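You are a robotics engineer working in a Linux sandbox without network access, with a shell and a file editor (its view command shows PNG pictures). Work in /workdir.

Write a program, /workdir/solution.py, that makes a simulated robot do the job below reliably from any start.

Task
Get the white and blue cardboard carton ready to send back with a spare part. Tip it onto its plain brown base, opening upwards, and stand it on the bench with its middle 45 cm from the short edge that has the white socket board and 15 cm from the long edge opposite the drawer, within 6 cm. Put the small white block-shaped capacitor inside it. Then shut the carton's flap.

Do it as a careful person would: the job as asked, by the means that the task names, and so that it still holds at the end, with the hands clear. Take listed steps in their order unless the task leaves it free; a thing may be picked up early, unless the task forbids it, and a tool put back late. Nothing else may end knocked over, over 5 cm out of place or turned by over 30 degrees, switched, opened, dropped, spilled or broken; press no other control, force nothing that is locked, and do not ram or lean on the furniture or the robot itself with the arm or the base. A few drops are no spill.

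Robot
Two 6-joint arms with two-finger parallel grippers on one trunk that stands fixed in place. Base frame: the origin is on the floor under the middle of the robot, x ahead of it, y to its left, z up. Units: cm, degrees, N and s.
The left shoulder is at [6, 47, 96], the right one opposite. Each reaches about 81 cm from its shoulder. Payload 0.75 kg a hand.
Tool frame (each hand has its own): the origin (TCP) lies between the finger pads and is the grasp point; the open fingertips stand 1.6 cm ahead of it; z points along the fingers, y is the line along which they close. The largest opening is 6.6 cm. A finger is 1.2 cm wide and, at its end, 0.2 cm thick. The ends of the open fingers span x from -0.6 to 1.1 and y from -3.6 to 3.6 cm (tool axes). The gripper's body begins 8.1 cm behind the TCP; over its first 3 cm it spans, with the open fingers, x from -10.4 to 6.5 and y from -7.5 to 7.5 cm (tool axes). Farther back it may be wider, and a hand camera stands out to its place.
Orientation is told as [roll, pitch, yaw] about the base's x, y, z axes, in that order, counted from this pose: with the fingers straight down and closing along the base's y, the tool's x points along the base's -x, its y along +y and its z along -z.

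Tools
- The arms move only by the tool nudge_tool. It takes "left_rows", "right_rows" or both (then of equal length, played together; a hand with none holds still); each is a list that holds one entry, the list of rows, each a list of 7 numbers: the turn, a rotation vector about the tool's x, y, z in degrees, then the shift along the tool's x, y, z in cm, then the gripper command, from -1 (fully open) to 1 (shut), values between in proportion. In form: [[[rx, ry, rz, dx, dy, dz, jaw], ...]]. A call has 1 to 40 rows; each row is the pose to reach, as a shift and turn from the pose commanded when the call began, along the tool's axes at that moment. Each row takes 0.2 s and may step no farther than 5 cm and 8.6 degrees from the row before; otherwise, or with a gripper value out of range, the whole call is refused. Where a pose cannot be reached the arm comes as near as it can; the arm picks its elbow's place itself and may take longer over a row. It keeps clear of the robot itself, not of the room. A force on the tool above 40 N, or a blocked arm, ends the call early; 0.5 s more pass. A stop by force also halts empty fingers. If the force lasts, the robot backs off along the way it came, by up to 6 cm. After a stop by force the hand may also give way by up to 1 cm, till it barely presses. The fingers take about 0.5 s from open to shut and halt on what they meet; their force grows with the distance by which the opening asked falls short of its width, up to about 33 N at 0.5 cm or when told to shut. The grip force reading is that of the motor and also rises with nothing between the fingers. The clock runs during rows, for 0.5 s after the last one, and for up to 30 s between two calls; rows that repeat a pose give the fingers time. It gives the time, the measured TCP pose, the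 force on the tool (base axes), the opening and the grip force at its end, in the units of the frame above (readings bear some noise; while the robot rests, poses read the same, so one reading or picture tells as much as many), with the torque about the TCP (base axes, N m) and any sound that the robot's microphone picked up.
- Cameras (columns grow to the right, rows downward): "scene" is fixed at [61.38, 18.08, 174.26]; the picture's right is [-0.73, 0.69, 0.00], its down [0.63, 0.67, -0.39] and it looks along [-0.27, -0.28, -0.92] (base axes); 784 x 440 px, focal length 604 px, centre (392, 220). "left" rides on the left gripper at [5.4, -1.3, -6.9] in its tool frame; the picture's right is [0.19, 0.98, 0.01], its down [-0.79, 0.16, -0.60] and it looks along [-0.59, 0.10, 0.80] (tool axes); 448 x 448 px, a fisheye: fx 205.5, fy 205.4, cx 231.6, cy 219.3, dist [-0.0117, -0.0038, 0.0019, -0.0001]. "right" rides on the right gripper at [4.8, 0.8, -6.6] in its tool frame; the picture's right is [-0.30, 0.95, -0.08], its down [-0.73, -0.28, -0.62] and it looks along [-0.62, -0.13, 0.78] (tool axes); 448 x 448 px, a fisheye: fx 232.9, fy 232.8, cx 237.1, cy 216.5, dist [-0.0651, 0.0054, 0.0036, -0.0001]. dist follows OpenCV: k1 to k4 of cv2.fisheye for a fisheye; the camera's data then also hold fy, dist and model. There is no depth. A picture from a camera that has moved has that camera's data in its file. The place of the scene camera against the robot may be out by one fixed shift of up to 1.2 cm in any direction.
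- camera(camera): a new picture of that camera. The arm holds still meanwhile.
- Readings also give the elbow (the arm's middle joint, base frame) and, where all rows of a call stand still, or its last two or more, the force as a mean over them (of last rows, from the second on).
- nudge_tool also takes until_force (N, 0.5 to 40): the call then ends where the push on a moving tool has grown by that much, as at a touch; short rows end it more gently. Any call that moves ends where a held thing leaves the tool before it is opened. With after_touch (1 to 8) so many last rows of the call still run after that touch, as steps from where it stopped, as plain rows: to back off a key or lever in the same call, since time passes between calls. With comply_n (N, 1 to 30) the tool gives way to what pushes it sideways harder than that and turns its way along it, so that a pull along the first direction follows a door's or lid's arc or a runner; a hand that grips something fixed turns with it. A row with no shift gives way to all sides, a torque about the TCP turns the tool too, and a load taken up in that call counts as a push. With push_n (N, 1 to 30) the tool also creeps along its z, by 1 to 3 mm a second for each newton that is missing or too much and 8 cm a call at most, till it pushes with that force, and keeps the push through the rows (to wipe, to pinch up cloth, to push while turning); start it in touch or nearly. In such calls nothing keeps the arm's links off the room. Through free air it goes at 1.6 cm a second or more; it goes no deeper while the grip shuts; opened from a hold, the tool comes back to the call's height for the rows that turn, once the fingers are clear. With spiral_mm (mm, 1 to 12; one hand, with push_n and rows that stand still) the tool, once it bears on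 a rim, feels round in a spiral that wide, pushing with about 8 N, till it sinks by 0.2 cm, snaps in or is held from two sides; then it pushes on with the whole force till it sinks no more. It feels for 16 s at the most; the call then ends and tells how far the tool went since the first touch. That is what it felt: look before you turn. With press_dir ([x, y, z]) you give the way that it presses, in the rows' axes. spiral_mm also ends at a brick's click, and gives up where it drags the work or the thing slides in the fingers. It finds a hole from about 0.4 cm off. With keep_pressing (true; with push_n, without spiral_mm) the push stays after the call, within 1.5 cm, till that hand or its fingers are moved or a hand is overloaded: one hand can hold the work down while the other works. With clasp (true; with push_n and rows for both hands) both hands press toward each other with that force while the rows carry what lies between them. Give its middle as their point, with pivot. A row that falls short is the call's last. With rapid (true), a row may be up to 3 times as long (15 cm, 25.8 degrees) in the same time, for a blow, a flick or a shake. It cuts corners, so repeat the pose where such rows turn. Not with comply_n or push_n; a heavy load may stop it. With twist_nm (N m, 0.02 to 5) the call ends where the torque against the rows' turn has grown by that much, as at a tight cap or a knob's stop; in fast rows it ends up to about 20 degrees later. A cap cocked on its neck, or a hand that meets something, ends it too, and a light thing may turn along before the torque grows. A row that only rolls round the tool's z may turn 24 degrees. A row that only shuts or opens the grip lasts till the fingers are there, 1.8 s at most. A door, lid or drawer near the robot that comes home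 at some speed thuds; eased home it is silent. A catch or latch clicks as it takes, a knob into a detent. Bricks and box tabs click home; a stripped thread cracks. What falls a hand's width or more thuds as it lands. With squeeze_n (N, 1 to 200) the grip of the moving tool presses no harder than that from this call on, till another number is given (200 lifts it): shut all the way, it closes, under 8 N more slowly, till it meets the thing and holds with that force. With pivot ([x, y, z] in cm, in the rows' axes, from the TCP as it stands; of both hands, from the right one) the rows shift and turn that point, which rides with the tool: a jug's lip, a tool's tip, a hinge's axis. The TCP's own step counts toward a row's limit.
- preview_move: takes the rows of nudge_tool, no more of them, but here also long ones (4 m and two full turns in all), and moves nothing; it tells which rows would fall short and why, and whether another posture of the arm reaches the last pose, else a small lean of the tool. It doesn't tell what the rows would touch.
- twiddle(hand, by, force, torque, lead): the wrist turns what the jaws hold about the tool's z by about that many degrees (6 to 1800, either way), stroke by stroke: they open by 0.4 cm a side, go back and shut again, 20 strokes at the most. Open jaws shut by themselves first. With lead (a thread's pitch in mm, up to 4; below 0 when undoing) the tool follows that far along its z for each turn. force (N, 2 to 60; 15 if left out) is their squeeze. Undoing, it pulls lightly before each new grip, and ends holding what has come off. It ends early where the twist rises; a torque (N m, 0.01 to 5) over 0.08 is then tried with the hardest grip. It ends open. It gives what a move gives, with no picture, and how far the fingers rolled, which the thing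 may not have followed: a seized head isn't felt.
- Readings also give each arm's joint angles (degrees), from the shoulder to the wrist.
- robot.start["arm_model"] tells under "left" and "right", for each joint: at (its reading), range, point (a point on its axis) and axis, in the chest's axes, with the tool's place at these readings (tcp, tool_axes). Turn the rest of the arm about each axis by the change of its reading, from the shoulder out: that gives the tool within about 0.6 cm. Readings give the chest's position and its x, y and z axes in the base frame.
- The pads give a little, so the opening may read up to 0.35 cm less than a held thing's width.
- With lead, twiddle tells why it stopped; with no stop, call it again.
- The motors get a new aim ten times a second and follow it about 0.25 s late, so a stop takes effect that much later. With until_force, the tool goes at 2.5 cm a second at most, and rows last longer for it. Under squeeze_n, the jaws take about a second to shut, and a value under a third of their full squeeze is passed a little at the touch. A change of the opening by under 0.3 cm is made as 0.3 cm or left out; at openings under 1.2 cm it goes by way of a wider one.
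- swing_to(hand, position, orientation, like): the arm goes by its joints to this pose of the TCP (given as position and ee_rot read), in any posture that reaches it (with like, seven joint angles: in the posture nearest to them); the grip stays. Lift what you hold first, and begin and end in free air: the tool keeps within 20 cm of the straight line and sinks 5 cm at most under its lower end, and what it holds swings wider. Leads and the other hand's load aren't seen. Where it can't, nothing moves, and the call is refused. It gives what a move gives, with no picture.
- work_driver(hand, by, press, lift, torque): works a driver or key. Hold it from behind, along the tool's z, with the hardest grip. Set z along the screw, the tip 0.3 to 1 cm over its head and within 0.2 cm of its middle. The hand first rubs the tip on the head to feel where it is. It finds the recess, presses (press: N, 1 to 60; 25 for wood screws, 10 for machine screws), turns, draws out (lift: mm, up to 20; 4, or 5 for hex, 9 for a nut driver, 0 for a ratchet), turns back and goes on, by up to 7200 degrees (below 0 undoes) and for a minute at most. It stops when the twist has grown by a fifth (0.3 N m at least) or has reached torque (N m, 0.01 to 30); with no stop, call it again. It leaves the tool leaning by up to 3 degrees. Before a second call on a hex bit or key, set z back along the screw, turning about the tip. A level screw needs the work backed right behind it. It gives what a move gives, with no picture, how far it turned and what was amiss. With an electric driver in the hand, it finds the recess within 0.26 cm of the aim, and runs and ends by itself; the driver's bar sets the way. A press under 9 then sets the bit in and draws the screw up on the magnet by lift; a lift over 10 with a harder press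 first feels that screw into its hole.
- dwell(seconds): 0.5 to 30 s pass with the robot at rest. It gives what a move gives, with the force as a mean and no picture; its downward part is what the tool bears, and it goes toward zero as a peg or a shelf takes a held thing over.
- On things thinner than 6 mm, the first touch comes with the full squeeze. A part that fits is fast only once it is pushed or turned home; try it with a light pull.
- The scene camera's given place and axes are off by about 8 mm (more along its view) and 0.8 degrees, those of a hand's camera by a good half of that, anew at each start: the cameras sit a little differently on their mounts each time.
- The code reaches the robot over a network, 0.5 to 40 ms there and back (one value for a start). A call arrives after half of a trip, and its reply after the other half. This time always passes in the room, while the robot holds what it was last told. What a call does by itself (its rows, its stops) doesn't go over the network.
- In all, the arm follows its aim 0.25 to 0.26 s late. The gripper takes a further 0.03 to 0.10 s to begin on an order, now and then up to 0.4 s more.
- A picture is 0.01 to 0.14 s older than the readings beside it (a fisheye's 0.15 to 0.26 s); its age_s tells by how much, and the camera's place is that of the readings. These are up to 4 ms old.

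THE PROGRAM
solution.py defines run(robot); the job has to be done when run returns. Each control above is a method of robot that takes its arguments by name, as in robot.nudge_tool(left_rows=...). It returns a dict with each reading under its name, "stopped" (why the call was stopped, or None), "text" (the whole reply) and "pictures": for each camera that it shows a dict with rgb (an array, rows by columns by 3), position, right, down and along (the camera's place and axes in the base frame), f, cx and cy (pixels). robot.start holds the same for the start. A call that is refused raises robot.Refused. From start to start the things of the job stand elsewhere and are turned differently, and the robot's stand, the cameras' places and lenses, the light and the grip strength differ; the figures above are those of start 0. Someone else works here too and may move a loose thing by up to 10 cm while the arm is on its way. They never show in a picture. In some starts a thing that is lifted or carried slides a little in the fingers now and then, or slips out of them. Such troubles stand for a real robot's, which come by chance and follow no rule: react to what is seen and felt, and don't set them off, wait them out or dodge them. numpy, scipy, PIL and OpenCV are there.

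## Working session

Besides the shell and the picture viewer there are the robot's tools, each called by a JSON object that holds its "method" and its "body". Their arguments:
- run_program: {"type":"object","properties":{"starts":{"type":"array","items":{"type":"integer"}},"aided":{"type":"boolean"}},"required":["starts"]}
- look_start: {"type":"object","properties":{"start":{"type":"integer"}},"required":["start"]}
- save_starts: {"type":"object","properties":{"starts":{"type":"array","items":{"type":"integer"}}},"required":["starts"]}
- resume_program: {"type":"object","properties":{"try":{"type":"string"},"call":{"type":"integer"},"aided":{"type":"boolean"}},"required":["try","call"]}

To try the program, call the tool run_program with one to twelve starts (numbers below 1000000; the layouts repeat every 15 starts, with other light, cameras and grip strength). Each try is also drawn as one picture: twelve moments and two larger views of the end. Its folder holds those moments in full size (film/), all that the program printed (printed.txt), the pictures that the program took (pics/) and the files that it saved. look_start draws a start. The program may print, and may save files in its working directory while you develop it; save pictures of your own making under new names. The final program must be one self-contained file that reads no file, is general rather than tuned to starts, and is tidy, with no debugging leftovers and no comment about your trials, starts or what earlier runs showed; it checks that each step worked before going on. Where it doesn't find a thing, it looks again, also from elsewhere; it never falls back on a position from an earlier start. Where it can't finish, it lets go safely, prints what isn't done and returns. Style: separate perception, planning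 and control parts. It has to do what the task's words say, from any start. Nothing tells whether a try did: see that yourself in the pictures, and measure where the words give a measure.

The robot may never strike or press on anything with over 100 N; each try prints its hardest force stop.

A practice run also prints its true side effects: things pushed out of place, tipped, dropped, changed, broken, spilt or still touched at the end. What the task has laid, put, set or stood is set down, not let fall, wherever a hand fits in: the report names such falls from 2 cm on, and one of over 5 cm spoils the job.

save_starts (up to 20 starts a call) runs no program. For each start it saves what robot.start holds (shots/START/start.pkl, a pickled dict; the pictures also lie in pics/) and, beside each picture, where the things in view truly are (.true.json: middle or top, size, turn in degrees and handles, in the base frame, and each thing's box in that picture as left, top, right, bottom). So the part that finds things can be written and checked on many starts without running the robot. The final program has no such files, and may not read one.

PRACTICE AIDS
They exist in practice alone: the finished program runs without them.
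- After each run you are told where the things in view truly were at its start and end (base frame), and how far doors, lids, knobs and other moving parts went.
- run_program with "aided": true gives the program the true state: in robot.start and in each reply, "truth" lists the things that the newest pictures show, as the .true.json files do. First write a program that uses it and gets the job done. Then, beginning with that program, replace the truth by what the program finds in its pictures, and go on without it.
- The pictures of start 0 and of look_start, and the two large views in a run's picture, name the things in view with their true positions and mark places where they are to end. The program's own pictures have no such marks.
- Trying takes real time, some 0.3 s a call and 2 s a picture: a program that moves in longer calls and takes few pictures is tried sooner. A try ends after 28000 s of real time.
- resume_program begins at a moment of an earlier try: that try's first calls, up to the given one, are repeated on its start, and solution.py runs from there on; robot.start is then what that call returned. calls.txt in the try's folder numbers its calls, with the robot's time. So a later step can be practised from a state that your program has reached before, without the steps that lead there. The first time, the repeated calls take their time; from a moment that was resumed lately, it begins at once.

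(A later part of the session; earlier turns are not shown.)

```bash
cd /workdir && sed -n 521,1020p solution.py
```

```text
    backing = neighbours @ ndimage.maximum_filter1d(strength, 3, axis=1) / neighbours.sum(1, keepdims=True)
    score = is_peak * strength * backing * np.exp(-(steps[4:-4] / window) ** 2)
    best = np.clip(score.argmax(1), 2, score.shape[1] - 3)
    near = best[:, None] + np.arange(-2, 3)
    share = contrast[rows[:, None], near] ** 2 + 1e-9
    offset = (share * steps[4:-4][near]).sum(1) / share.sum(1)
    distinct = np.where((before == TEAL) != (after == TEAL), 1.0, 0.6 if window < 6 else 0.15)
    found = pixel + offset[:, None] * normal
    sharers = np.exp(-(norm(found[:, None] - found) / (2.0 * view.coarseness)) ** 2).sum(1)
    return EdgeMatch(index, found, normal, score[rows, best] * distinct / sharers)


def edge_support(view, carton):
    return match_edges(view, carton, 2.0).weight.sum()


def fit_carton(carton, views, prior, windows, tool=None):
    """Fits the carton's pose and flap angle to the edges in the views.

    `prior(carton, tool)` gives further residuals, in standard deviations. With a tool pose, the last
    view rides on that tool, whose pose is fitted too. Returns the carton and the tool pose.
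    """
    count = 7 if tool is None else 13
    mount = None if tool is None else inverse(tool) @ views[-1].pose

    def varied(change):
        moved = Carton(nudged(carton.pose, change[:3], change[3:6]), carton.flap + change[6])
        return moved, None if tool is None else nudged(tool, change[7:10], change[10:])

    def residuals(change):
        moved, moved_tool = varied(change)
        points = edge_points(moved)
        parts = []
        for view, match in zip(views, matches):
            pose = moved_tool @ mount if tool is not None and view is views[-1] else view.pose
            parts.append(((view.project(points[match.index], pose) - match.pixel) * match.normal).sum(1))
        return np.concatenate(parts + [prior(moved, moved_tool)])

    for window in windows:
        matches = [match_edges(view, carton, window * view.coarseness) for view in views]
        weight = np.concatenate([match.weight for match in matches])
        noise = np.concatenate([np.full(len(match.index), view.coarseness) for match, view in zip(matches, views)])
        base = residuals(np.zeros(count))
        slope = np.column_stack([(residuals(0.01 * axis) - base) / 0.01 for axis in np.eye(count)])
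        change, trust = np.zeros(count), np.ones(len(base))
        for spread in (1.0, 0.5, 0.3, 0.25):
            error = (base + slope @ change)[:len(weight)] / noise
            trust[:len(weight)] = weight / (1 + (error / (spread * window)) ** 2) / (1.1 * noise) ** 2
            change = -np.linalg.solve((slope.T * trust) @ slope + 0.02 * np.eye(count), (slope.T * trust) @ base)
        carton, tool = varied(change)
        carton = replace(carton, flap=float(np.clip(carton.flap, -1.0, 152.0)))
        if tool is not None:
            views[-1].pose = tool @ mount
    return carton, tool


def resting_residuals(carton, bench_height, height_doubt=0.15):
    """How far the carton is from touching the bench and from lying flat; it may lean on something."""
    body, flap = carton.corners[:8, 2].min(), carton.corners[8:, 2].min()
    give = np.clip((0.8 if carton.tilt > 45 else 0.25) * norm(carton.lean), 0.6, 6.0)
    if carton.flap < 30:        # shut, it hardly shows a lean
        give = 0.3
    return np.r_[carton.lean / give, (min(body, flap) - bench_height) / height_doubt, max(body - flap, 0.0) / 0.3]


def paint_evidence(view, pixels):
    """Per pixel and paint, how much the pixel speaks for a face of that paint."""
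    _, teal, white, brown = cv2.split(sample(view.paint, pixels))
    evidence = np.dstack([0 * teal, 1.8 * teal - 0.8, 0.45 * white - 0.2 - 0.5 * teal - 0.2 * brown,
                          0.9 * brown - 0.5 - 0.5 * teal])
    return evidence * (1 - sample(view.blind, pixels, 1.0)[..., None])


def paint_layers(carton, eye, rays):
    """Per ray and paint, 1 where the carton shows that paint."""
    return np.eye(4, dtype=np.float32)[PAINTS[carton.trace(eye, rays)[0]]]


def best_slide(evidence, layers):
    """The score of the best place of the layers within the larger evidence, and its shift from the middle."""
    scores = cv2.matchTemplate(evidence[..., 1:], layers[..., 1:], cv2.TM_CCORR)
    _, score, _, at = cv2.minMaxLoc(scores)
    return score, np.array(at) - (np.array(scores.shape[::-1]) - 1) / 2


def agreement(view, carton):
    """How well (0 to 1) the colours in and round the carton are as they should be, and the share of the
    carton's visible edges that is in sight. Deep shade, glare and lettering count for little."""
    points = edge_points(carton)
    points = points[carton.trace(view.eye, unit(points - view.eye))[1] > norm(points - view.eye) - 0.2]
    edges = view.project(points)
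    in_sight = view.sees(edges[None]).mean()
    if in_sight == 0:
        return 0.0, 0.0
    low, high = (np.maximum(end, 0).astype(int) for end in (edges.min(0) - 8, edges.max(0) + 8))
    pixels = view.pixel_grid(1)[low[1]:high[1], low[0]:high[0]]
    _, teal, _, brown = cv2.split(sample(view.paint, pixels))
    colour = sample(view.colour, pixels)
    clear = view.sees(pixels) & ((colour.max(2) > 0.3) | (teal > 0.6))
    glare = (colour.min(2) > 1.15) | (sample(view.clipped, pixels) > 0.5)
    paints = np.where(clear, PAINTS[carton.trace(view.eye, view.rays(pixels))[0]], OTHER)
    seen, white = clear & (teal > 0.6), paints == WHITE
    if (seen & white).sum() < 0.2 * white.sum():
        seen &= ~white
    stroke = int(np.clip(0.5 * view.focal[0] / norm(points - view.eye).min(), 2, 8))
    missing = (paints == TEAL) & ~grown(closed(teal > 0.15, stroke), 1)
    wrong = ((missing * (1 - 0.75 * glare)).sum() + (seen & ~grown(paints == TEAL, 1)).sum()
             + ((paints == BROWN) & ~grown(brown > 0.2, 1)).sum() / 2)
    evidence = (paints == TEAL).sum() + seen.sum() + (paints == BROWN).sum() / 2 + white.sum() / 10
    return 1 - wrong / max(evidence, 1), in_sight


def turn_onto_carton(view, carton, play):
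    """The turn about the camera's eye, by up to `play` pixels, that best lays the expected carton over the seen one."""
    step = 4
    pixels = view.pixel_grid(step)
    evidence = np.pad(paint_evidence(view, pixels), ((play // step,), (play // step,), (0,)))
    layers = paint_layers(carton, view.eye, view.rays(pixels))
    shown = (layers[..., OTHER] == 0) & view.sees(pixels)
    if not shown.any():
        return np.eye(4)
    expected = pixels[shown].mean(0)
    seen = expected + step * best_slide(evidence, layers)[1]
    return shift(view.eye) @ turn(np.degrees(np.cross(view.rays(seen), view.rays(expected)))) @ shift(-view.eye)


def likeliest_flap(views, carton):
    """The flap angle that best explains the colours in the views; the carton's own unless much speaks against it."""
    flaps = np.r_[carton.flap, np.arange(0.0, 151.0, 10.0)]
    scores = np.r_[8.0, np.zeros(len(flaps) - 1)]       # in square cm of card
    for view in views:
        step = round(2 * view.coarseness)
        pixels = view.pixel_grid(step)
        rays, offset = view.rays(pixels), origin(carton.flap_pose) - view.eye
        near = norm(np.cross(rays, offset)) < 14.0
        evidence = paint_evidence(view, pixels)[near] * (step * norm(offset) / view.focal[0]) ** 2
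        scores += [(evidence * paint_layers(replace(carton, flap=flap), view.eye, rays[near])).sum() for flap in flaps]
    return flaps[scores.argmax()]


# The ways in which the carton can rest (the third with its flap on something),
# each with a weight for how readily it does.
RESTS = ((np.eye(4), 1.0), (turn(Y, -90), 1.0), (turn(Y, -78), 1.0),
         (turn(Y, 90), 0.85), (turn(X, 90), 0.85), (turn(X, -90), 0.85))


def find_carton(view, bench_height, height_doubt=0.15):
    """Searches a whole picture for the carton, however it rests. None if it is not there."""
    teal = view.paint[..., TEAL] * (1 - view.blind) > 0.8
    count, labels, _, middles = cv2.connectedComponentsWithStats(
        cv2.dilate(teal.astype(np.uint8), np.ones((7, 7), np.uint8)))
    mass = ndimage.sum_labels(teal, labels, np.arange(1, count))
    for blob in np.argsort(-mass)[:3]:
        seed = view.on_level(middles[1 + blob], bench_height + 5.0)
        carton = _carton_near(view, seed, bench_height, height_doubt)
        match, in_sight = agreement(view, carton)
        if match > 0.6 and in_sight > 0.5:
            return carton
    return None


def _carton_near(view, seed, bench_height, height_doubt):
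    def level_grid(cell, reach):
        steps = np.arange(-reach, reach + 1) * cell
        return seed + steps[None, :, None] * X + steps[:, None, None] * Y

    cell, reach, play = 0.8, 22, 13
    evidence = paint_evidence(view, view.project(level_grid(cell, reach + play)))
    rays = unit(level_grid(cell, reach) - view.eye)
    guesses = []
    for (rest, weight), yaw in product(RESTS, range(0, 360, 12)):
        pose = turn(Z, yaw) @ rest
        pose = shift([*seed[:2], bench_height + np.abs(pose[2, :3]) @ CARTON_HALF]) @ pose
        options = []
        for flap in (0, 30, 60, 75, 90, 105, 120, 145):
            if Carton(pose, flap).corners[:, 2].min() > bench_height - 0.5:
                score, slide = best_slide(evidence, paint_layers(Carton(pose, flap), view.eye, rays))
                options.append((score * weight, weight, Carton(shift([*slide * cell, 0]) @ pose, flap)))
        guesses.append(max(options, key=lambda option: option[0]))
    guesses.sort(key=lambda guess: -guess[0])

    grid = level_grid(0.3, 75)
    evidence, rays = paint_evidence(view, view.project(grid)), unit(grid - view.eye)
    pixels_per_cm = view.focal[0] / norm(seed - view.eye) / view.coarseness
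    windows = np.maximum(np.array([2.0, 1.6, 1.2, 1.0, 0.8, 0.6, 0.4]) * pixels_per_cm, 2.0)

    def refined(weight, carton):
        carton, _ = fit_carton(carton, [view], lambda c, _: resting_residuals(c, bench_height, height_doubt), windows)
        score = (evidence * paint_layers(carton, view.eye, rays)).sum() + 4 * edge_support(view, carton)
        return weight * score * (0.93 if carton.stands_askew else 1.0), weight, carton

    best = max((refined(*guess[1:]) for guess in guesses[:8]), key=lambda result: result[0])
    for sign, (axis, flap) in product((-1, 1), ((X + Z, 0), (Y, 0), (Y, 12), (0 * Y, 12))):
        trial = Carton(best[2].pose @ turn(axis, 7 * sign), max(best[2].flap + sign * flap, 0))
        best = max(best, refined(best[1], trial), key=lambda result: result[0])
    return best[2]


# ======================================================================================
# Perception: the bench and what stands on it
# ======================================================================================

def plan_grid(frame, low, high, cell, height=0.0):
    """Points (rows along y, columns along x) of a level rectangle of a frame."""
    xs, ys = (np.arange(low[axis], high[axis] + cell / 2, cell) for axis in (0, 1))
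    local = xs[None, :, None] * X + ys[:, None, None] * Y + height * Z
    return local @ frame[:3, :3].T + origin(frame)


def tints(colour):
    """Lightness, warmth (red over blue) and greenness of scaled colours."""
    red, green, blue = np.moveaxis(colour, -1, 0)
    lightness = (red + green + blue) / 3
    return lightness, (red - blue) / (lightness + 0.05), (green - (red + blue) / 2) / (lightness + 0.05)


def bare_top(view):
    """Per pixel, how much it looks like the bench's pale grey top."""
    lightness, warmth, greenness = tints(blurred(view.colour, 0.8))
    grey = np.maximum(ramp(np.hypot(warmth, 1.5 * greenness), 0.2, 0.1), view.clipped * (view.colour.min(2) > 0.9))
    return (ramp(lightness, 0.45, 0.7) * grey).astype(np.float32)


def hidden(view, carton, points):
    """Whether points lie outside the picture or behind the robot or the carton."""
    return ~view.sees(view.project(points)) | (carton.trace(view.eye, unit(points - view.eye))[0] >= 0)


def plainly_seen(view, points):
    """Whether points on the bench are seen from steeply above, and not behind the robot's trunk plate."""
    on_plate = view.on_level(view.project(points), TRUNK_PLATE[1][2])
    return (unit(view.eye - points)[..., 2] > 0.5) & (box_distance(on_plate, *TRUNK_PLATE) > 1.0)


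def find_bench(views, near):
    """The bench's frame: origin at the corner from which the goal is measured, x along the front edge,
    y along the socket board's edge. `near` is a point on its top. Later views fill the gaps in earlier
    ones. None if no corner is in sight."""
    cell = 0.5
    grid = plan_grid(shift(near), (-60, -60), (60, 60), cell)
    bare, in_sight = np.zeros(grid.shape[:2], np.float32), np.zeros(grid.shape[:2], bool)
    for view in views:
        pixels = view.project(grid)
        fresh = ~in_sight & view.sees(pixels) & plainly_seen(view, grid)
        bare[fresh] = sample(bare_top(view), pixels)[fresh]
        in_sight |= fresh
    in_sight = ~grown(~in_sight, 3) & (norm(grid - near) < 58)
    patches, count = ndimage.label(closed(opened(blurred(bare, 1.0) > 0.5, 2), 4))
    if not count:
        return None
    nearness = ndimage.sum_labels(norm(grid - near) < 30, patches, np.arange(1, count + 1))
    top = patches == 1 + nearness.argmax()
    border = top & grown(~top, 1)
    spread, rim = grid[border], grid[border & in_sight]

    def edge(heading):
        """The top's outermost straight edge with this inward direction: its offset and the rim points on it."""
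        inward = turn(Z, heading)[:3, 0]
        offsets = (spread @ inward).min() + np.arange(0.3, 5, 0.5)
        return max(((offset, rim[np.abs(rim @ inward - offset) < 0.6]) for offset in offsets),
                   key=lambda option: len(option[1]))

    edges = [edge(heading) for heading in range(360)]
    length = np.array([len(points) for _, points in edges]) * cell
    first = np.argmax(length.reshape(4, 90).sum(0))
    corners = []
    for heading in range(first, 360, 90):
        second = (heading + 90) % 360
        if min(length[heading], length[second]) > 8:
            frame = turn(Z, heading) @ shift([edges[heading][0], edges[second][0], near[2]])
            corners.append(_sharpen_corner(views, frame))
    return min(corners, default=None,
               key=lambda frame: norm(origin(frame) - near) - 200 * socket_board_share(views, frame))


def _sharpen_corner(views, frame):
    """Fits the frame's two axes to the steps in lightness along the bench's edges."""
    for window in (3.0, 1.5, 0.8):
        rows, offsets, weights = [], [], []
        for view, axis in product(views, (0, 1)):
            along, across = np.arange(1.0, 60.0, 0.5), np.arange(-window - 1, window + 1.01, 0.1)
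            points = origin(frame) + along[:, None, None] * frame[:3, axis] + across[:, None] * frame[:3, 1 - axis]
            pixels = view.project(points)
            top = sample(bare_top(view), pixels)
            step = np.gradient(blurred(tints(sample(view.colour, pixels))[0] + top, 1.5), axis=1)[:, 10:-10]
            step *= 1 - np.maximum.accumulate(top, axis=1)[:, 3:-17]        # only the outermost step counts
            good = (top[:, -8:].mean(1) - top[:, :8].mean(1) > 0.6) & view.sees(pixels).all(1)
            rows += [(axis, 1 - axis, (1 - 2 * axis) * np.radians(length)) for length in along[good]]
            offsets += list(across[10:-10][step.argmax(1)][good])
            weights += [view.coarseness ** -4] * good.sum()
        if len(rows) < 20:
            break
        rows, offsets, trust = np.array(rows), np.array(offsets), np.array(weights)
        for _ in range(5):
            change = np.linalg.solve((rows.T * trust) @ rows + 0.01 * np.eye(3), (rows.T * trust) @ offsets)
            trust = weights / (1 + ((rows @ change - offsets) / 0.15) ** 2)
        frame = frame @ shift([change[0], change[1], 0]) @ turn(Z, change[2])
    return frame


def socket_board_share(views, frame):
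    """How much of the strip along the frame's y edge shows the socket board's smooth cream white."""
    strip = plan_grid(frame, (3, 15), (9, 65), 0.5, 3.0)
    board = False
    for view in views:
        lightness, warmth, greenness = tints(sample(view.colour, view.project(strip)))
        board |= opened((lightness > 0.8) & (warmth > 0.06) & (warmth < 0.3) & (greenness > -0.04), 3)
    return board.mean()


class Clutter:
    """What stands on the bench besides the carton, as distances in the bench's plane."""

    LOW, HIGH, CELL = np.array([-25.0, -25.0]), np.array([95.0, 70.0]), 0.4
    CUP_RADIUS, CUP_HEIGHT = 4.5, 9.2
    SMALL_HEIGHT, LARGE_HEIGHT = 2.2, 5.5

    def __init__(self, bench):
        self.bench = bench
        self.grid = plan_grid(bench, self.LOW, self.HIGH, self.CELL, 1.0)
        self.local = plan_grid(np.eye(4), self.LOW, self.HIGH, self.CELL)
        self.on_top = self.local[..., :2].min(2) > 0.8
        self.taken = np.zeros(self.on_top.shape, bool)
        self.unseen = self.on_top.copy()
        self.cup = None
        self.distances = {}
        self._measure()

    def update(self, view, carton):
        pixels = view.project(self.grid)
        seen = self.on_top & ~grown(hidden(view, carton, self.grid), 2) & plainly_seen(view, self.grid)
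        lightness, warmth, greenness = tints(blurred(sample(view.colour, pixels), 1.0))
        glare = blurred(sample(view.clipped, pixels), 1.5) > 0.5
        coloured = np.hypot(warmth, 1.6 * greenness) > np.where(glare | (lightness < 0.8), 0.22, 0.11)
        stained = (warmth > 0) & (warmth < 0.4) & (np.abs(greenness) < 0.045)     # or the capacitor
        taken = opened(closed(seen & coloured & ~stained, 3), 1)
        seen &= taken | ~glare
        self.taken[seen] = taken[seen]
        self.unseen &= ~seen
        self._find_cup(view, carton)
        self._measure()

    def _find_cup(self, view, carton):
        grid = self.grid + (self.CUP_HEIGHT - 1.0) * Z
        pixels = view.project(grid)
        lightness, warmth, greenness = tints(blurred(sample(view.colour, pixels), 1.0))
        pink = (warmth > 0.08) & (warmth < 0.6) & (greenness < -0.2 * warmth) & (lightness > 0.2)
        unknown = hidden(view, carton, grid)
        kernel = disc(round(self.CUP_RADIUS / self.CELL)).astype(np.float32)
        score = cv2.filter2D(np.where(unknown, 0.3, pink * np.minimum(0.6 + lightness, 1.3)).astype(np.float32),
                             -1, kernel / kernel.sum())
        score *= (self.local[..., :2].min(2) > 2) & (norm(self.local - GOAL) < 50) & (self.local[..., 1] < 35)
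        if score.max() > 0.6 and (not view.is_close or self.cup is None):
            self.cup = self.local[np.unravel_index(score.argmax(), score.shape)][:2]

    def _measure(self):
        taken = ndimage.binary_fill_holes(self.taken)
        if self.cup is not None:
            taken &= norm(self.local[..., :2] - self.cup) > self.CUP_RADIUS + 3.5
        patches, count = ndimage.label(opened(taken, 1))
        areas = np.bincount(patches.ravel(), minlength=count + 1) * self.CELL ** 2
        large = (patches > 0) & (areas[patches] > 75)
        for name, mask in (("small", patches > 0), ("large", large), ("unseen", self.unseen)):
            signed = ndimage.distance_transform_edt(~mask) - ndimage.distance_transform_edt(mask)
            self.distances[name] = self.CELL * signed if mask.any() else np.full(mask.shape, 99.0)

    def plan_distance(self, name, points):
        """Distance, seen from above, of points from the small things, the large things or unseen ground."""
        index = np.rint((apply(inverse(self.bench), points)[..., :2] - self.LOW) / self.CELL).astype(int)
        rows, columns = self.taken.shape
        return self.distances[name][np.clip(index[..., 1], 0, rows - 1), np.clip(index[..., 0], 0, columns - 1)]

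    def distance(self, points):
        """Distance of points from the things on the bench."""
        local = apply(inverse(self.bench), points)
        nearest = np.minimum(np.maximum(self.plan_distance("small", points), local[..., 2] - self.SMALL_HEIGHT),
                             np.maximum(self.plan_distance("large", points), local[..., 2] - self.LARGE_HEIGHT))
        if self.cup is not None:
            radius = self.CUP_RADIUS - ramp(local[..., 2], self.CUP_HEIGHT, 0.0)
            nearest = np.minimum(nearest, np.maximum(norm(local[..., :2] - self.cup) - radius,
                                                     local[..., 2] - self.CUP_HEIGHT))
        return nearest


# ======================================================================================
# Perception: the capacitor
# ======================================================================================

INK_CELL, INK_REACH = 0.04, 60


def _label_ink():
    """The print on the capacitor's top as an image, with rows along its y and columns along its x."""
    ink = np.zeros((2 * INK_REACH + 1,) * 2, np.float32)
    for word, left, right, middle in (("2.5", -1.3, -0.06, 0.5), ("uF", 0.21, 1.3, 0.5),
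                                      ("440", -1.18, 0.35, -0.5), ("V", 0.6, 1.18, -0.5)):
        sheet = cv2.putText(np.zeros((100, 200), np.uint8), word, (20, 70), cv2.FONT_HERSHEY_SIMPLEX, 2, 1, 9)
        x, y, width, height = cv2.boundingRect(sheet)
        x0, x1, y0, y1 = (round(at / INK_CELL) + INK_REACH for at in (left, right, middle - 0.31, middle + 0.31))
        ink[y0:y1 + 1, x0:x1 + 1] = cv2.resize(sheet[y:y + height, x:x + width][::-1].astype(np.float32),
                                               (x1 + 1 - x0, y1 + 1 - y0), interpolation=cv2.INTER_AREA)
    return ink


LABEL_INK = _label_ink()
Sighting = namedtuple("Sighting", "score pose legible")


def cream_likelihood(colour, cell):
    """Per cell of a plan, how much it looks like the capacitor's warm white, print included."""
    lightness, warmth, _ = tints(colour)
    on_top = (lightness > 0.6) & (np.abs(warmth) < 0.2)
    warmth = blurred(warmth, 1.0) - (np.median(warmth[on_top]) if on_top.any() else 0.0)
    unprinted = tints(cv2.morphologyEx(colour, cv2.MORPH_CLOSE, disc(max(round(0.25 / cell), 1))))
    return (ramp(warmth, 0.025, 0.07) * ramp(unprinted[0], 0.4, 0.6) * ramp(unprinted[1], 0.36, 0.27)
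            * ramp(np.abs(unprinted[2]), 0.09, 0.05)).astype(np.float32)


def match_capacitor(view, grid, allowed, yaws, rest):
    """The best sighting of a capacitor whose top lies in the level grid, at a cell that is allowed.
    Its score has a part for the outline and a part for the top face, printed or blank."""
    def mean_over(image, weights):
        return cv2.filter2D(image, -1, (weights / np.abs(weights).sum()).astype(np.float32))

    across, down = grid[0, 1] - grid[0, 0], grid[1, 0] - grid[0, 0]
    cell, height, printed = norm(across), 2 * np.abs(rest[2, :3]) @ CAPACITOR_HALF, rest[2, 2] > 0.5
    steps = np.arange(-round(3.8 / cell), round(3.8 / cell) + 1)
    around = steps[None, :, None] * across + steps[:, None, None] * down
    to_eye = view.eye - grid.mean((0, 1))
    foot = to_eye * (1, 1, 0) * height / (to_eye[2] + height)    # where its underside shows in the grid
    blur = max(0.7 * norm(to_eye) / view.focal[0], 0.8 * cell)
    colour = sample(view.colour, view.project(grid))
    cream, lightness = cream_likelihood(colour, cell), blurred(colour[..., 2], 0.6)
    label = blurred(LABEL_INK, blur / INK_CELL)
    best = Sighting(-np.inf, None, False)
    for yaw in yaws:
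        pose = turn(Z, yaw) @ rest
        local, slant = around @ pose[:3, :3], foot @ pose[:3, :3]
        outside = np.min([capacitor_distance(local - part * slant) for part in (0, 0.5, 1)], 0)
        shape = mean_over(cream, outside < 0) - 1.5 * mean_over(cream, (outside > blur) & (outside < 1.0))
        top = capacitor_distance(local) < -0.15
        mean = mean_over(lightness, top)
        spread = np.sqrt(np.maximum(mean_over(lightness ** 2, top) - mean ** 2, 0))
        if printed:
            ink = sample(label, local[..., :2] / INK_CELL + INK_REACH)
            ink = (ink - ink[top].mean()) * top
            likeness = -mean_over(lightness, ink) * np.abs(ink[top]).mean() / ink[top].std() / np.hypot(spread, 0.02)
            face = ramp(likeness, 0.3, 0.95) * 1.2
        else:
            face = 0.5 * ramp(spread / (mean + 0.01), 0.07, 0.03) * ramp(mean, 0.8, 0.95)
        score = np.where(allowed, shape + face, -1.0)
        at = np.unravel_index(score.argmax(), score.shape)
        if score[at] > best.score:
            best = Sighting(score[at], shift(grid[at] - height / 2 * Z) @ pose, printed and face[at] > 0.5)
    return best


CAPACITOR_RESTS = (np.eye(4), turn(X, 180), turn(X, 90), turn(Y, 90))
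LIKELY_SCORE, CERTAIN_SCORE = 0.8, 1.0


def find_capacitor(view, bench, carton, frame, low, high, ruled_out=()):
    """The best sighting of the capacitor on the bench, within a rectangle of a frame that lies on it."""
    sightings = []
    for rest in CAPACITOR_RESTS:
        grid = plan_grid(frame, low, high, 0.14 if view.is_close else 0.2, 2 * np.abs(rest[2, :3]) @ CAPACITOR_HALF)
        allowed = ~grown(hidden(view, carton, grid), 4) & (apply(inverse(bench), grid)[..., :2].min(2) > -1.0)
        for place in ruled_out:
            allowed &= norm((grid - place)[..., :2]) > 2.5
        sightings.append(match_capacitor(view, grid, allowed, range(0, 360 if rest[2, 2] > 0.5 else 180, 12), rest))
        if sightings[-1].legible and sightings[-1].score > CERTAIN_SCORE:
            break
    return max(sightings, key=lambda sighting: sighting.score)


def gauge_capacitor(view, sighting):
    """Refines a close sighting. How large the capacitor looks tells how far along the line of sight it is."""
    top = origin(sighting.pose) + np.abs(sighting.pose[2, :3]) @ CAPACITOR_HALF * Z
    rest = shift(-origin(sighting.pose)) @ sighting.pose
    options = []
    for rise in np.arange(-2.1, 2.2, 0.3):
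        grid = plan_grid(shift(view.on_level(view.project(top), top[2] + rise)), (-4.5, -4.5), (4.5, 4.5), 0.1)
        option = match_capacitor(view, grid, norm(grid - grid.mean((0, 1))) < 0.7, (-6, -3, 0, 3, 6), rest)
        options.append((option.score - 0.01 * rise ** 2, option))
    return max(options, key=lambda option: option[0])[1]


def shows_filling(view, carton):
    """Whether something pale, and not too small for the capacitor, is seen on the carton's brown floor."""
    cell = 0.15
    floor = plan_grid(carton.pose, 0.45 - CARTON_HALF, CARTON_HALF - 0.45, cell, 0.2 - CARTON_HALF[2])
    pixels = view.project(floor)
    in_sight = (PAINTS[carton.trace(view.eye, unit(floor - view.eye))[0]] == BROWN) & view.sees(pixels)
    in_sight = ~grown(~in_sight, 4)
    if not in_sight.any():
        return False
    colour = blurred(sample(view.colour, pixels), 1.0)
    blue = colour[..., 2]
    pale = (colour.min(2) > 0.62 * colour.max(2)) & (blue > 1.6 * np.percentile(blue[in_sight], 40))
    return opened(closed(pale & in_sight, 2), 3).sum() * cell ** 2 > 2.5
```

```bash
cd /workdir && sed -n 1021,1560p solution.py
```

```text
# ======================================================================================
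# Planning
# ======================================================================================
# Each planner tries many ways of doing its step and gives the cheapest. A cost of about 1 stands
# for one margin that is used up, and a step that costs more than AFFORDABLE is not attempted.

AFFORDABLE = 20.0
REGRIP_COST = 3.0
WALL_OPENING = 4.0          # between the fingers as they slip over a wall
CARRY_HEIGHT = 3.6
WIDE_FLAP = 115.0           # leaves the hand room inside the carton
HOVER = 9.0                 # the hand's camera takes its first look from this far back
PAD = np.array([0.35, 0.0, 0.8])


@dataclass
class Scene:
    """What is known of the work. The capacitor's pose is None while it is not known to lie on the bench."""
    bench: np.ndarray
    clutter: Clutter
    carton: Carton
    capacitor: np.ndarray = None
    filled: bool = False
    ruled_out: tuple = ()       # places where a close look showed no capacitor

    @property
    def height(self):
        return self.bench[2, 3]

    @property
    def goal(self):
        return apply(self.bench, GOAL[None])[0]

    @property
    def lookouts(self):
        """Points on the bench from above which a hand's camera sees all of the work."""
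        return apply(self.bench, GOAL + np.array([[-20.0, -5.0, 0.0], [10.0, 0.0, 0.0], [-10.0, 14.0, 0.0]]))

    @property
    def focus(self):
        """The point on the bench under the carton."""
        return np.r_[self.carton.centre[:2], self.height]

    @property
    def miss(self):
        return norm(self.focus - self.goal)

    def bears(self, carton):
        """Whether there is a carton, and it is on the bench."""
        return carton is not None and self.edge_distance(carton.centre[None])[0] > -2.0

    def rule_out_capacitor(self):
        self.ruled_out += (origin(self.capacitor),)
        self.capacitor = None

    def lowered(self, carton):
        return replace(carton, pose=raised(carton.pose, self.height - carton.corners[..., 2].min(-1)))

    def edge_distance(self, points):
        return apply(inverse(self.bench), points)[..., :2].min(-1)

    def ground_distance(self, points):
        return np.minimum(np.maximum(points[..., 2] - self.height, -self.edge_distance(points)),
                          box_distance(points, *TRUNK_PLATE) - 1.5)

    def things_distance(self, points):
        nearest = self.clutter.distance(points)
        if self.capacitor is not None:
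            nearest = np.minimum(nearest, capacitor_distance(apply(inverse(self.capacitor), points)))
        return nearest

    def distance(self, points):
        return np.min([self.ground_distance(points), self.things_distance(points), self.carton.distance(points)], 0)


def unexplored_scene(height, carton):
    """A scene that holds just the carton, on a bench without edges."""
    bench = shift([-500.0, -500.0, height])
    return Scene(bench, Clutter(bench), carton)


def penalty(margin, least, easy):
    """0 for a margin that is easy, 1 for the least that will do, and steeply more below that."""
    shortfall = np.maximum(easy - margin, 0.0) / (easy - least)
    return shortfall ** 2 + 10 * np.maximum(shortfall - 1, 0.0)


def clearance(distance, tool, balls):
    """The least distance between the balls, which ride on the tool, and an obstacle."""
    return (distance(apply(tool, balls[0])) - balls[1]).min(-1)


def behind_fingertips(balls, length):
    chosen = balls[0][:, 2] < FINGERTIP[2] - length
    return balls[0][chosen], balls[1][chosen]


def strain(model, path):
    """How hard the arm finds it to pass through the tool poses, which run along the last stacked axis."""
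    posture, spare = model.solve(model.as_read(path))
    room = np.minimum(posture - model.LOW, model.HIGH - posture)[..., [0, 1, 3, 4, 5]].min(-1)
    cost = penalty(spare, 0.0, 2.5) + penalty(room, 4.0, 16.0) + penalty(posture[..., 4], 12.0, 28.0)
    leap = np.abs(np.diff(posture, axis=-2)).max((-1, -2), initial=0.0)
    return cost.max(-1) + penalty(-leap, -90.0, -45.0)


def crowding(scene, model, path, opening):
    """How near the hand comes to the bench and to the things on it, other than the carton."""
    balls = model.hand_balls(opening)
    ground = clearance(scene.ground_distance, path, behind_fingertips(balls, 5.0))
    return (penalty(ground, 1.0, 3.0) + penalty(clearance(scene.things_distance, path, balls), 0.6, 2.5)).max(-1)


def grazing(model, carton, path, touch_from):
    """How near a shut hand comes to the card on its way there, and then with all but its fingertips."""
    centres, radii = model.hand_balls(0.0)
    gaps = carton.distance(apply(path, centres)) - radii
    return (penalty(gaps[..., :touch_from, :].min((-1, -2)), 0.6, 1.8)
            + penalty(gaps[..., touch_from:, centres[:, 2] < FINGERTIP[2] - 5.0].min((-1, -2)), 0.3, 1.5))


def blindness(model, carton, tool, opening):
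    """How little of the carton the hand's camera sees past the fingers."""
    centres, radii = (part[:4 * len(FINGER_BALLS)] for part in model.hand_balls(opening))
    rays = unit(apply(inverse(tool @ model.camera_mount), edge_points(carton)[::11]))
    covered = meets_balls(rays, apply(inverse(model.camera_mount), centres), radii + 0.2)
    return ramp((~covered & (angle_between(rays, Z) < 58.0)).mean(-1), 0.6, 0.15)


def cheapest(cost, count):
    return np.argsort(cost, axis=None)[:count]


def cheapest_of_each(kinds, cost, limit):
    """For each distinct row of `kinds`, the index of its cheapest entry, if that is under the limit."""
    order = np.argsort(cost)
    best = order[np.unique(kinds[order], axis=0, return_index=True)[1]]
    return best[cost[best] <= max(limit, cost.min())]


def best_plan(plans):
    return min(plans, key=lambda plan: plan.cost)


def leaning(about_y, about_x, spin):
    """A tool that points down, spun about its fingers and then leant over."""
    return turn(Y, about_y) @ turn(X, about_x) @ turn(Z, spin) @ POINTING_DOWN


Plan = namedtuple("Plan", "cost model path")        # the path is told in the frame of the thing worked on
Options = namedtuple("Options", "cost paths")


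def choose(scene, model, frame, options, opening):
    paths = frame @ options.paths
    cost = options.cost + strain(model, paths) + crowding(scene, model, paths, opening)
    return Plan(cost.min(), model, options.paths[cost.argmin()])


# ---- Swinging the flap with shut fingers ----

def sweep_options(model, start, end):
    """Paths in the carton's frame: far off, next to the flap, along its arc, and away from it again."""
    side = np.sign(start - end)
    along, pitch, lean, spin, follow = combinations(
        (-5, 0, 5), range(-20, 81, 20), (-70, -55, -40, -20, 0, 20, 40, 55, 70), range(0, 360, 45), (0.0, 0.3))
    flaps = np.r_[np.full(5, start), np.linspace(start, end, 7), end]
    gaps = np.r_[np.full(5, 3.0), np.full(7, 0.3), 3.0]
    carton = Carton(np.eye(4), flaps)
    tips = origin(carton.flap_pose @ shift(7.4 * X + side * gaps[:, None] * Z)) + along[:, None, None] * Y
    poses = leaning(pitch[:, None] - follow[:, None] * flaps, lean[:, None], spin[:, None])
    outward, _, normal = carton.flap_pose[0, :3, :3].T
    backward = -poses[:, 0, :3, 2]
    past_the_edge = unit(backward - np.outer(backward @ normal, normal) + 0.3 * outward)
    tips[:, :5] += HOVER * np.linspace([1.0], [0.0], 5) * past_the_edge[:, None]
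    paths = shift(tips) @ poses @ shift(-FINGERTIP)
    steepness = 90.0 - angle_between(poses[..., :3, 2], -side * carton.flap_pose[:, :3, 2])
    cost = grazing(model, carton, paths, 5) + penalty(steepness.min(-1), 0.0, 25.0)
    cost += 0.15 * np.abs(along) / 5 + 0.4 * (angle_between(paths[:, -2, :3, 2], -Z) / 60) ** 2
    cost += blindness(model, Carton(np.eye(4), start), paths[:, 0], 0.0)
    keep = np.flatnonzero(cost < cost.min() + 2.0)
    return Options(cost[keep], np.delete(paths[keep], [1, 2, 3], axis=1))


def plan_sweep(scene, models, end):
    return best_plan(choose(scene, model, scene.carton.pose, sweep_options(model, scene.carton.flap, end), 0.0)
                     for model in reaching(models, scene.focus))


# ---- Taking the capacitor and setting it down in the carton ----

SQUARE_LOAD = shift(PAD) @ POINTING_DOWN
RELEASE = 1.0               # the fingers open by this much to let the capacitor go


def load_extremes(load):
    """The held capacitor's corners and its stiff lead, which may be at either end unless the print was seen."""
    ends = (1,) if load[2, 2] < -0.5 else (1, -1)
    return apply(load, np.vstack([box_corners(CAPACITOR_HALF)] + [end * CAPACITOR_LEAD for end in ends]))


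def drop_options(model, flap, load=SQUARE_LOAD, opening=2 * CAPACITOR_HALF[1]):
    """Paths in the carton's frame from above the rim down to the floor; `load` is the capacitor's pose in the hand."""
    x, y, pitch, lean, spin, gap = combinations(
        range(-2, 3), range(-3, 4), (-10, 0, 10, 18, 26, 34), range(-24, 25, 8),
        (*range(-40, 41, 20), *range(140, 221, 20)), (0.2, 1.0))
    balls = model.hand_balls(opening + RELEASE - 0.3)
    corners = capacitor_corners(load)
    poses = shift(x[:, None] * X + y[:, None] * Y) @ leaning(pitch, lean, spin)
    lowest = apply(poses, np.concatenate([corners, balls[0][:4] + 0.3 * Z]))[..., 2].min(-1)
    poses = raised(poses, -CARTON_HALF[2] + 0.2 + gap - lowest)
    carton = Carton(np.eye(4), flap)
    cost = penalty(clearance(carton.distance, poses, behind_fingertips(balls, 2.5)), 0.3, 1.6)
    cost += penalty((CARTON_HALF - np.abs(apply(poses, load_extremes(load))))[..., :2].min((-1, -2)), 0.5, 1.8)
    cost += 0.4 * gap + 0.01 * (x ** 2 + y ** 2)
    keep = cheapest_of_each(np.column_stack([pitch, lean, spin, np.sign(y)]), cost, 3.0)
    paths = raised(poses[keep, None], np.array([2 * CARTON_HALF[2] + 1.8, 4.0, 0.0]))
    return Options(cost[keep] + penalty(clearance(carton.distance, paths[:, :2], balls), 0.5, 2.0).max(-1), paths)


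def plan_drop(scene, model, *held):
    return choose(scene, model, scene.carton.pose, drop_options(model, scene.carton.flap, *held), 3.0)


Pick = namedtuple("Pick", "cost model path opening")


def plan_pick(scene, model, tool=None):
    """A path in the capacitor's frame: far off, just above it, and down with the fingertips on the bench.
    With the pose of a tool that is already near, the path keeps to about its orientation."""
    others = replace(scene, capacitor=None)
    rotation = scene.capacitor[:3, :3]
    upright = np.abs(rotation[2]).argmax()
    long, short = np.delete(np.arange(3), upright)
    picks = []
    for axis, play, extra in ((short, 3.0, 0.0), (short, 1.8, 0.6), (long, 2.9, 1.2)):
        pitch, lean, spin, skew = combinations(range(-50, 51, 10), range(-24, 25, 6), (0, 180), (-12, 0, 12))
        opening = 2 * CAPACITOR_HALF[axis] + play
        balls = model.hand_balls(opening)
        across = np.degrees(np.arctan2(-rotation[0, axis], rotation[1, axis]))
        poses = shift(origin(scene.capacitor)) @ turn(Z, across + skew) @ leaning(pitch, lean, spin) @ shift(-PAD)
        poses = raised(poses, scene.height - clearance(lambda points: points[..., 2], poses, balls))
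        above = raised(poses, 3.5)
        paths = inverse(scene.capacitor) @ np.stack([backed(above, HOVER), above, poses], 1)
        cost = extra + 0.8 * (pitch / 45) ** 2 + (lean / 16) ** 2 + 0.4 * (skew / 12) ** 2
        cost += 0.35 * (paths[:, 2, 0, 0] < 0)      # a lead on the camera's side has less room in the carton
        if tool is not None:
            cost += (norm(difference(tool, poses)[0]) / 18) ** 2
        cost += penalty(clearance(scene.carton.distance, scene.capacitor @ paths, balls), 0.4, 2.5).max(-1)
        picks.append(Pick(*choose(others, model, scene.capacitor, Options(cost, paths), opening), opening))
    return best_plan(picks)


# ---- Carrying the carton by a wall ----

# Where along the front wall and the two end walls the fingers may take hold, by each wall's heading.
WALL_PLACES = {-90: (-4.5, -2.2, 0.0, 2.2, 4.5), 0: (-1.2, 0.0, 1.2, 2.2), 180: (-2.2, -1.2, 0.0, 1.2)}


def wall_grips(play=(-12, 0, 12)):
    """Tool poses in the carton's frame as the fingers close on a wall, aslant by the angles in `play`;
    the same once the carton has turned to lie flat against the pads; and a cost for each."""
    grips, holds, costs = [], [], []
    for heading, places in WALL_PLACES.items():
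        wall = turn(Z, heading)
        along, depth, pitch, spin, tip, twist = combinations(places, (1.9, 2.7), range(-60, 61, 15), (0, 180),
                                                             play, play)
        pinch = wall @ shift(along[:, None] * X + (np.abs(wall[:3, 1]) @ CARTON_HALF - 0.1) * Y
                             + (CARTON_HALF[2] - depth)[:, None] * Z)
        hand = leaning(pitch, 0.0, spin) @ shift(-PAD)
        grips.append(pinch @ turn(X, tip) @ turn(Z, twist) @ hand)
        holds.append(pinch @ hand)
        costs.append(0.4 * (2.7 - depth) + 0.3 * (pitch / 60) ** 2 + 0.35 * (tip ** 2 + twist ** 2) / 12 ** 2)
    return np.concatenate(grips), np.concatenate(holds), np.concatenate(costs)


def entry_path(grip):
    """The way onto a wall, in the carton's frame: far off, just outside the rim, half way, and there."""
    outward = unit(Z - grip[..., :3, 2])
    outward = outward / outward[..., 2:]
    outside = shift(5.5 * outward) @ grip
    return np.stack([backed(outside, HOVER), outside, shift(2.7 * outward) @ grip, grip], -3)


def brushing(model, carton, entries):
    return penalty(clearance(carton.distance, entries, model.hand_balls(WALL_OPENING)), 0.5, 1.8).max(-1)


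def carry_path(scene, carton, target):
    """The carton's poses from just after the lift to just above the target. It turns once it is under way."""
    rotation_vector, offset = (part[..., None, :] for part in difference(carton.pose, target))
    progress = np.linspace(0.06, 1.0, 9)[:, None]
    poses = nudged(carton.pose[..., None, :, :], rotation_vector * ramp(progress, 0.2, 1.0), offset * progress)
    return raised(scene.lowered(Carton(poses, carton.flap)).pose, CARRY_HEIGHT)


def outline(carton):
    return np.concatenate([carton.corners, apply(carton.pose, EDGE_POINTS[~EDGE_ON_FLAP][::4]),
                           apply(carton.flap_pose, EDGE_POINTS[EDGE_ON_FLAP][::4])], -2)


def footing(scene, poses):
    """How badly the carton would stand at these upright poses."""
    floor = np.column_stack(combinations(np.linspace(-1, 1, 5), np.linspace(-1, 1, 7), [-1])) * CARTON_HALF
    floor = apply(poses, floor)
    cost = penalty(scene.edge_distance(floor).min(-1), 1.0, 4.0)
    cost += 2 * penalty(scene.things_distance(floor).min(-1), 1.0, 4.5)
    return cost + 0.5 * ramp(scene.clutter.plan_distance("unseen", floor), 2.0, -2.0).mean(-1)


def upright_poses(scene, spots):
    """The carton standing on each of these spots of the bench's frame, turned every way."""
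    spot, yaw = combinations(range(len(spots)), range(0, 360, 15))
    return scene.bench @ shift(np.array(spots)[spot.astype(int)] + CARTON_HALF[2] * Z) @ turn(Z, yaw)


def goal_stands(scene, models):
    """Poses of the carton about the goal, with how much more than at the best one the rest of the job costs."""
    poses = upright_poses(scene, [GOAL] + [GOAL + radius * turn(Z, heading)[:3, 0]
                                           for radius, heading in product((2.0, 3.6), range(0, 360, 45))])
    cost = footing(scene, poses) + 0.8 * (norm((origin(poses) - scene.goal)[:, :2]) / 3.6) ** 2
    if scene.capacitor is not None:
        apart = norm((outline(Carton(poses, WIDE_FLAP)) - origin(scene.capacitor))[..., :2]).min(-1)
        cost += 1.5 * ramp(apart, 10.0, 3.0) ** 2
    filling, shutting, flap = [], [], max(scene.carton.flap, WIDE_FLAP)
    for model in reaching(models, scene.goal):
        for costs, options, moments in ((filling, drop_options(model, flap), [2]),
                                        (shutting, sweep_options(model, flap, 0.0), [1, 5, 8])):
            some = np.argsort(options.cost)[::max(len(options.cost) // 120, 1)]
            paths = poses[:, None, None] @ options.paths[some][:, moments]
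            costs.append((options.cost[some] + strain(model, paths)).min(-1))
    cost += np.min(filling, 0) + np.min(shutting, 0)
    return Options(cost - cost.min(), poses)


def halfway_stands(scene, models):
    """Poses of the carton on its way to the goal, with what it costs to take it up from there again."""
    here = apply(inverse(scene.bench), scene.focus[None])[0]
    poses = upright_poses(scene, [here + part * (GOAL - here) + aside * Y
                                  for part, aside in product((0.3, 0.45, 0.6, 0.75), (-8, -5, -2, 1, 4))])
    grips, _, grip_costs = wall_grips(play=(0,))
    regrips = []
    for model in reaching(models, scene.goal):
        cost = grip_costs + brushing(model, Carton(np.eye(4), scene.carton.flap), entry_path(grips))
        some = cheapest(cost, 150)
        ends = np.stack([poses, shift((scene.goal - origin(poses)) * (1, 1, 0)) @ poses], 1)
        regrips.append((cost[some] + strain(model, ends[:, None] @ grips[some, None])).min(-1))
    return Options(REGRIP_COST + footing(scene, poses) + np.min(regrips, 0), poses)


def onward_cost(scene, models):
    """What the harder of filling and shutting costs with the carton where it stands."""
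    if scene.filled:
        return plan_sweep(scene, models, 0.0).cost
    scene = replace(scene, carton=replace(scene.carton, flap=max(scene.carton.flap, WIDE_FLAP)), capacitor=None)
    return max(plan_sweep(scene, models, 0.0).cost, best_plan(plan_drop(scene, model) for model in models).cost)


def reaching(models, point):
    """The arms that stand a chance of reaching the point; at least the nearer one."""
    nearest = min(norm(model.shoulder - point) for model in models)
    return [model for model in models if norm(model.shoulder - point) <= max(nearest, 82.0)]


Carry = namedtuple("Carry", "cost model path hold target")


def plan_carry(scene, models):
    """Carries the carton to the goal or, where that is too hard at one go, part of the way."""
    def carry_to(stands):
        return best_plan(_plan_carry_with(scene, model, stands) for model in reaching(models, scene.carton.centre))

    direct = carry_to(goal_stands(scene, models))
    if direct.cost < 2 * REGRIP_COST:
        return direct
    return best_plan([direct, carry_to(halfway_stands(scene, models))])


def whipping(scene, pinched, pads):
    """How near the carton may swing to its neighbours as the pads turn it flat against them."""
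    def closeness(poses):
        return ramp(scene.things_distance(outline(replace(scene.carton, pose=poses))), 2.0, -2.0) ** 2

    after = np.maximum(*(closeness(shift(pads) @ turn(Z, doubt) @ shift(-pads) @ pinched) for doubt in (-3.0, 3.0)))
    return 24 * np.maximum(after - closeness(scene.carton.pose), 0.0).max(-1)


def _plan_carry_with(scene, model, stands):
    carton = scene.carton
    grips, holds, cost = wall_grips()
    entries = carton.pose @ entry_path(grips)
    pinched = carton.pose @ grips @ inverse(holds)
    jammed = carton.corners[:8, 2].min() - Carton(pinched, carton.flap).corners[:, :8, 2].min(-1)
    hand_body = behind_fingertips(model.hand_balls(0.0), 9.0)
    cost += strain(model, entries[:, 1:]) + crowding(scene, model, entries, WALL_OPENING)
    cost += brushing(model, carton, entries) + 0.5 * np.maximum(jammed, 0)
    cost += penalty(clearance(carton.distance, carton.pose @ holds, hand_body), 0.5, 1.5)
    cost += blindness(model, carton, entries[:, 0], WALL_OPENING) + whipping(scene, pinched, origin(entries[:, -1]))

    grip, stand = combinations(cheapest(cost, 120), cheapest(stands.cost, 200)).astype(int)
    ends = stands.paths[stand, None] @ entry_path(holds)[grip][:, 1::2]
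    cost = cost[grip] + stands.cost[stand] + strain(model, ends)
    cost += 0.6 * (norm(difference(carton.pose, stands.paths)[0])[stand] / 120) ** 2
    keep = cheapest(cost, 300)
    grip, stand, cost = grip[keep], stand[keep], cost[keep] + crowding(scene, model, ends[keep], WALL_OPENING)

    carried = carry_path(scene, Carton(pinched[grip], carton.flap), stands.paths[stand])
    tools = carried @ holds[grip, None]
    cost += 0.5 * strain(model, tools) + crowding(scene, model, tools, 0.0)
    cost += ramp(scene.things_distance(outline(Carton(carried, carton.flap))).min(-1), 1.7, -1.0).sum(-1) * 3
    best = cost.argmin()
    return Carry(cost[best], model, entry_path(grips[grip[best]]), holds[grip[best]], stands.paths[stand[best]])


def plan_push(scene, models):
    """A path in the carton's frame that slides it toward the goal: far off, by a wall, and through."""
    miss = apply(inverse(scene.carton.pose), scene.goal[None])[0, :2]
    axis = np.abs(miss).argmax()
    way = np.sign(miss[axis]) * np.eye(3)[axis]
    poses = leaning(*combinations(range(-60, 61, 15), range(-60, 61, 15), range(0, 360, 45)))
    tips = np.outer(np.array([-2.5, -2.5, -0.4, abs(miss[axis]) - 1.4]) - CARTON_HALF[axis], way)
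    paths = shift(tips + np.outer([HOVER, -0.5, -0.5, -0.5], Z)) @ poses[:, None] @ shift(-FINGERTIP)
    carton = Carton(np.eye(4), scene.carton.flap)
    costs = (grazing(model, carton, paths[:, :3], 2) + blindness(model, carton, paths[:, 0], 0.0) for model in models)
    return best_plan(choose(scene, model, scene.carton.pose, Options(cost, paths), 0.0)
                     for model, cost in zip(models, costs))


# ---- Getting from one place to another ----

def plan_look(scene, models, point, distance, wanted_slant, shunned):
    """A tool pose from which the hand's camera sees the point, a little ahead of the fingers,
    and from another side than from the shunned places."""
    heading, slant, spin = combinations(range(0, 360, 20), (5, 15, 25, 35, 45), range(0, 360, 20))
    cameras = backed(shift(point) @ turn(Z, heading) @ leaning(slant, 0.0, spin), distance) @ turn(X, -15.0)
    outlook = ((slant - wanted_slant) / 20) ** 2
    for place in shunned:
        outlook += 3 * ramp(angle_between(unit(origin(cameras) - point), unit(place - point)), 30.0, 10.0)
    plans = []
    for model in models:
        tools = cameras @ inverse(model.camera_mount)
        cost = outlook + penalty(clearance(scene.distance, tools, model.hand_balls(FULL_OPENING)), 2.0, 5.0)
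        plans.append(choose(scene, model, np.eye(4), Options(cost, tools[:, None]), FULL_OPENING))
    return best_plan(plans)


def plan_escape(scene, model, tool, opening):
    """The tool pose at the end of a short straight way that takes the hand clear; None if it is clear."""
    hand = model.hand_balls(opening)
    if clearance(scene.distance, tool, hand) > 3.5:
        return None
    directions = np.column_stack(combinations(*[range(-2, 3)] * 3))
    directions = unit(directions[np.abs(directions).max(1) == 2]) @ scene.carton.pose[:3, :3].T
    paths = shift(np.arange(0.7, 12.0, 0.7)[:, None] * directions[:, None]) @ tool
    margin = clearance(scene.distance, paths, hand)
    cost = (np.cumsum(0.03 + penalty(margin, 0.3, 1.5) + 0.1 * strain(model, paths[:, :, None]), 1)
            + 5 * penalty(margin, 2.0, 3.5) - 0.3 * directions[:, 2:])
    return paths[np.unravel_index(cost.argmin(), cost.shape)]


def plan_route(scene, model, posture, end_posture, opening, loaded=False):
    """Postures that lead to the end posture clear of everything. A load is kept low and over the bench."""
    def lifted(base, level, inward):
        tool = model.tool_pose(base)
        tool = raised(tool, max(scene.height + level - tool[2, 3], 0.0))
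        homeward = (model.shoulder - origin(tool)) * (1, 1, 0)
        tool = shift(inward * ramp(norm(homeward), 30.0, 45.0) * unit(homeward)) @ tool
        change = (model.solve(model.within_reach(tool))[0] - base + 180) % 360 - 180
        return np.clip(base + change, model.LOW, model.HIGH - 3)

    def cost(route):
        postures = np.concatenate([np.linspace(a, b, 16) for a, b in zip(route, route[1:])])
        tools = model.as_seen(model.tool_pose(postures))
        centres, radii = model.arm_balls(postures)
        centres, radii = np.concatenate([centres[:, 6:], apply(tools, hand[0])], 1), np.r_[radii[6:], hand[1]]
        rate = 0.02 + penalty((scene.distance(centres) - radii).min(-1), 0.8, 3.0 if loaded else 5.0)
        if loaded:
            rate += 0.005 * (tools[:, 2, 3] - scene.height) + 0.3 * ramp(scene.edge_distance(origin(tools)), 10.0, 0.0)
        return rate[1:] @ norm(np.diff(centres, axis=0)).max(-1)

    hand = model.hand_balls(opening)
    if loaded:
        hand = np.vstack([hand[0], PAD]), np.r_[hand[1], CAPACITOR_HALF[0]]
    levels = (0.0, 6.0, 12.0, 18.0, 26.0, 34.0)
    routes = (np.array([posture, lifted(posture, first, inward),
                        lifted(end_posture, second, max(inward, 0.0)), end_posture])
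              for first, second, inward in product(levels, levels, (0.0, -8.0 if loaded else 10.0))
              if abs(first - second) < 13 or min(first, second) == 0)
    return min(routes, key=cost)[1:]


# ======================================================================================
# Control
# ======================================================================================

SHOULDER = np.eye(6)[1]     # the joint that lowers the arm


class Setback(Exception):
    """A step went wrong; a fresh look and another try may mend it."""


class Arm:
    """Moves one arm. Its methods take tool poses as the scene camera sees them."""

    MOST_ROWS, MOST_TURN = 40, 100.0        # in one call
    FAST, STEADY, SLOW = (3.3, 6.5), (1.5, 4.0), (0.8, 3.0)     # cm and degrees a row
    SHOULDER_DRAG = 1.0                     # degrees by which friction holds the shoulder back as it rises or sinks
    TOUCH_STEP = 0.3

    def __init__(self, robot, side):
        self.robot = robot
        self.side = side
        self.readings = robot.start
        self.command = self.read_pose
        self.jaw = -1.0
        self.drag = 0.0
        shoulder = (np.array(robot.start["chest position"])
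                    + np.array(robot.start["arm_model"][side]["point"][1]) @ np.array(robot.start["chest axes"]))
        self.model = ArmModel(side, shoulder, inverse(self.read_pose) @ camera_pose(robot.start["pictures"][side]))

    @property
    def read_pose(self):
        roll, pitch, yaw = self.readings[self.side + "_ee_rot"]
        orientation = turn(Z, yaw) @ turn(Y, pitch) @ turn(X, roll) @ POINTING_DOWN
        return shift(self.readings[self.side + "_position"]) @ orientation

    @property
    def pose(self):
        return self.model.as_seen(self.read_pose)

    @property
    def posture(self):
        return self.model.posture(self.readings)

    @property
    def opening(self):
        return self.readings[self.side + "_width"]
```

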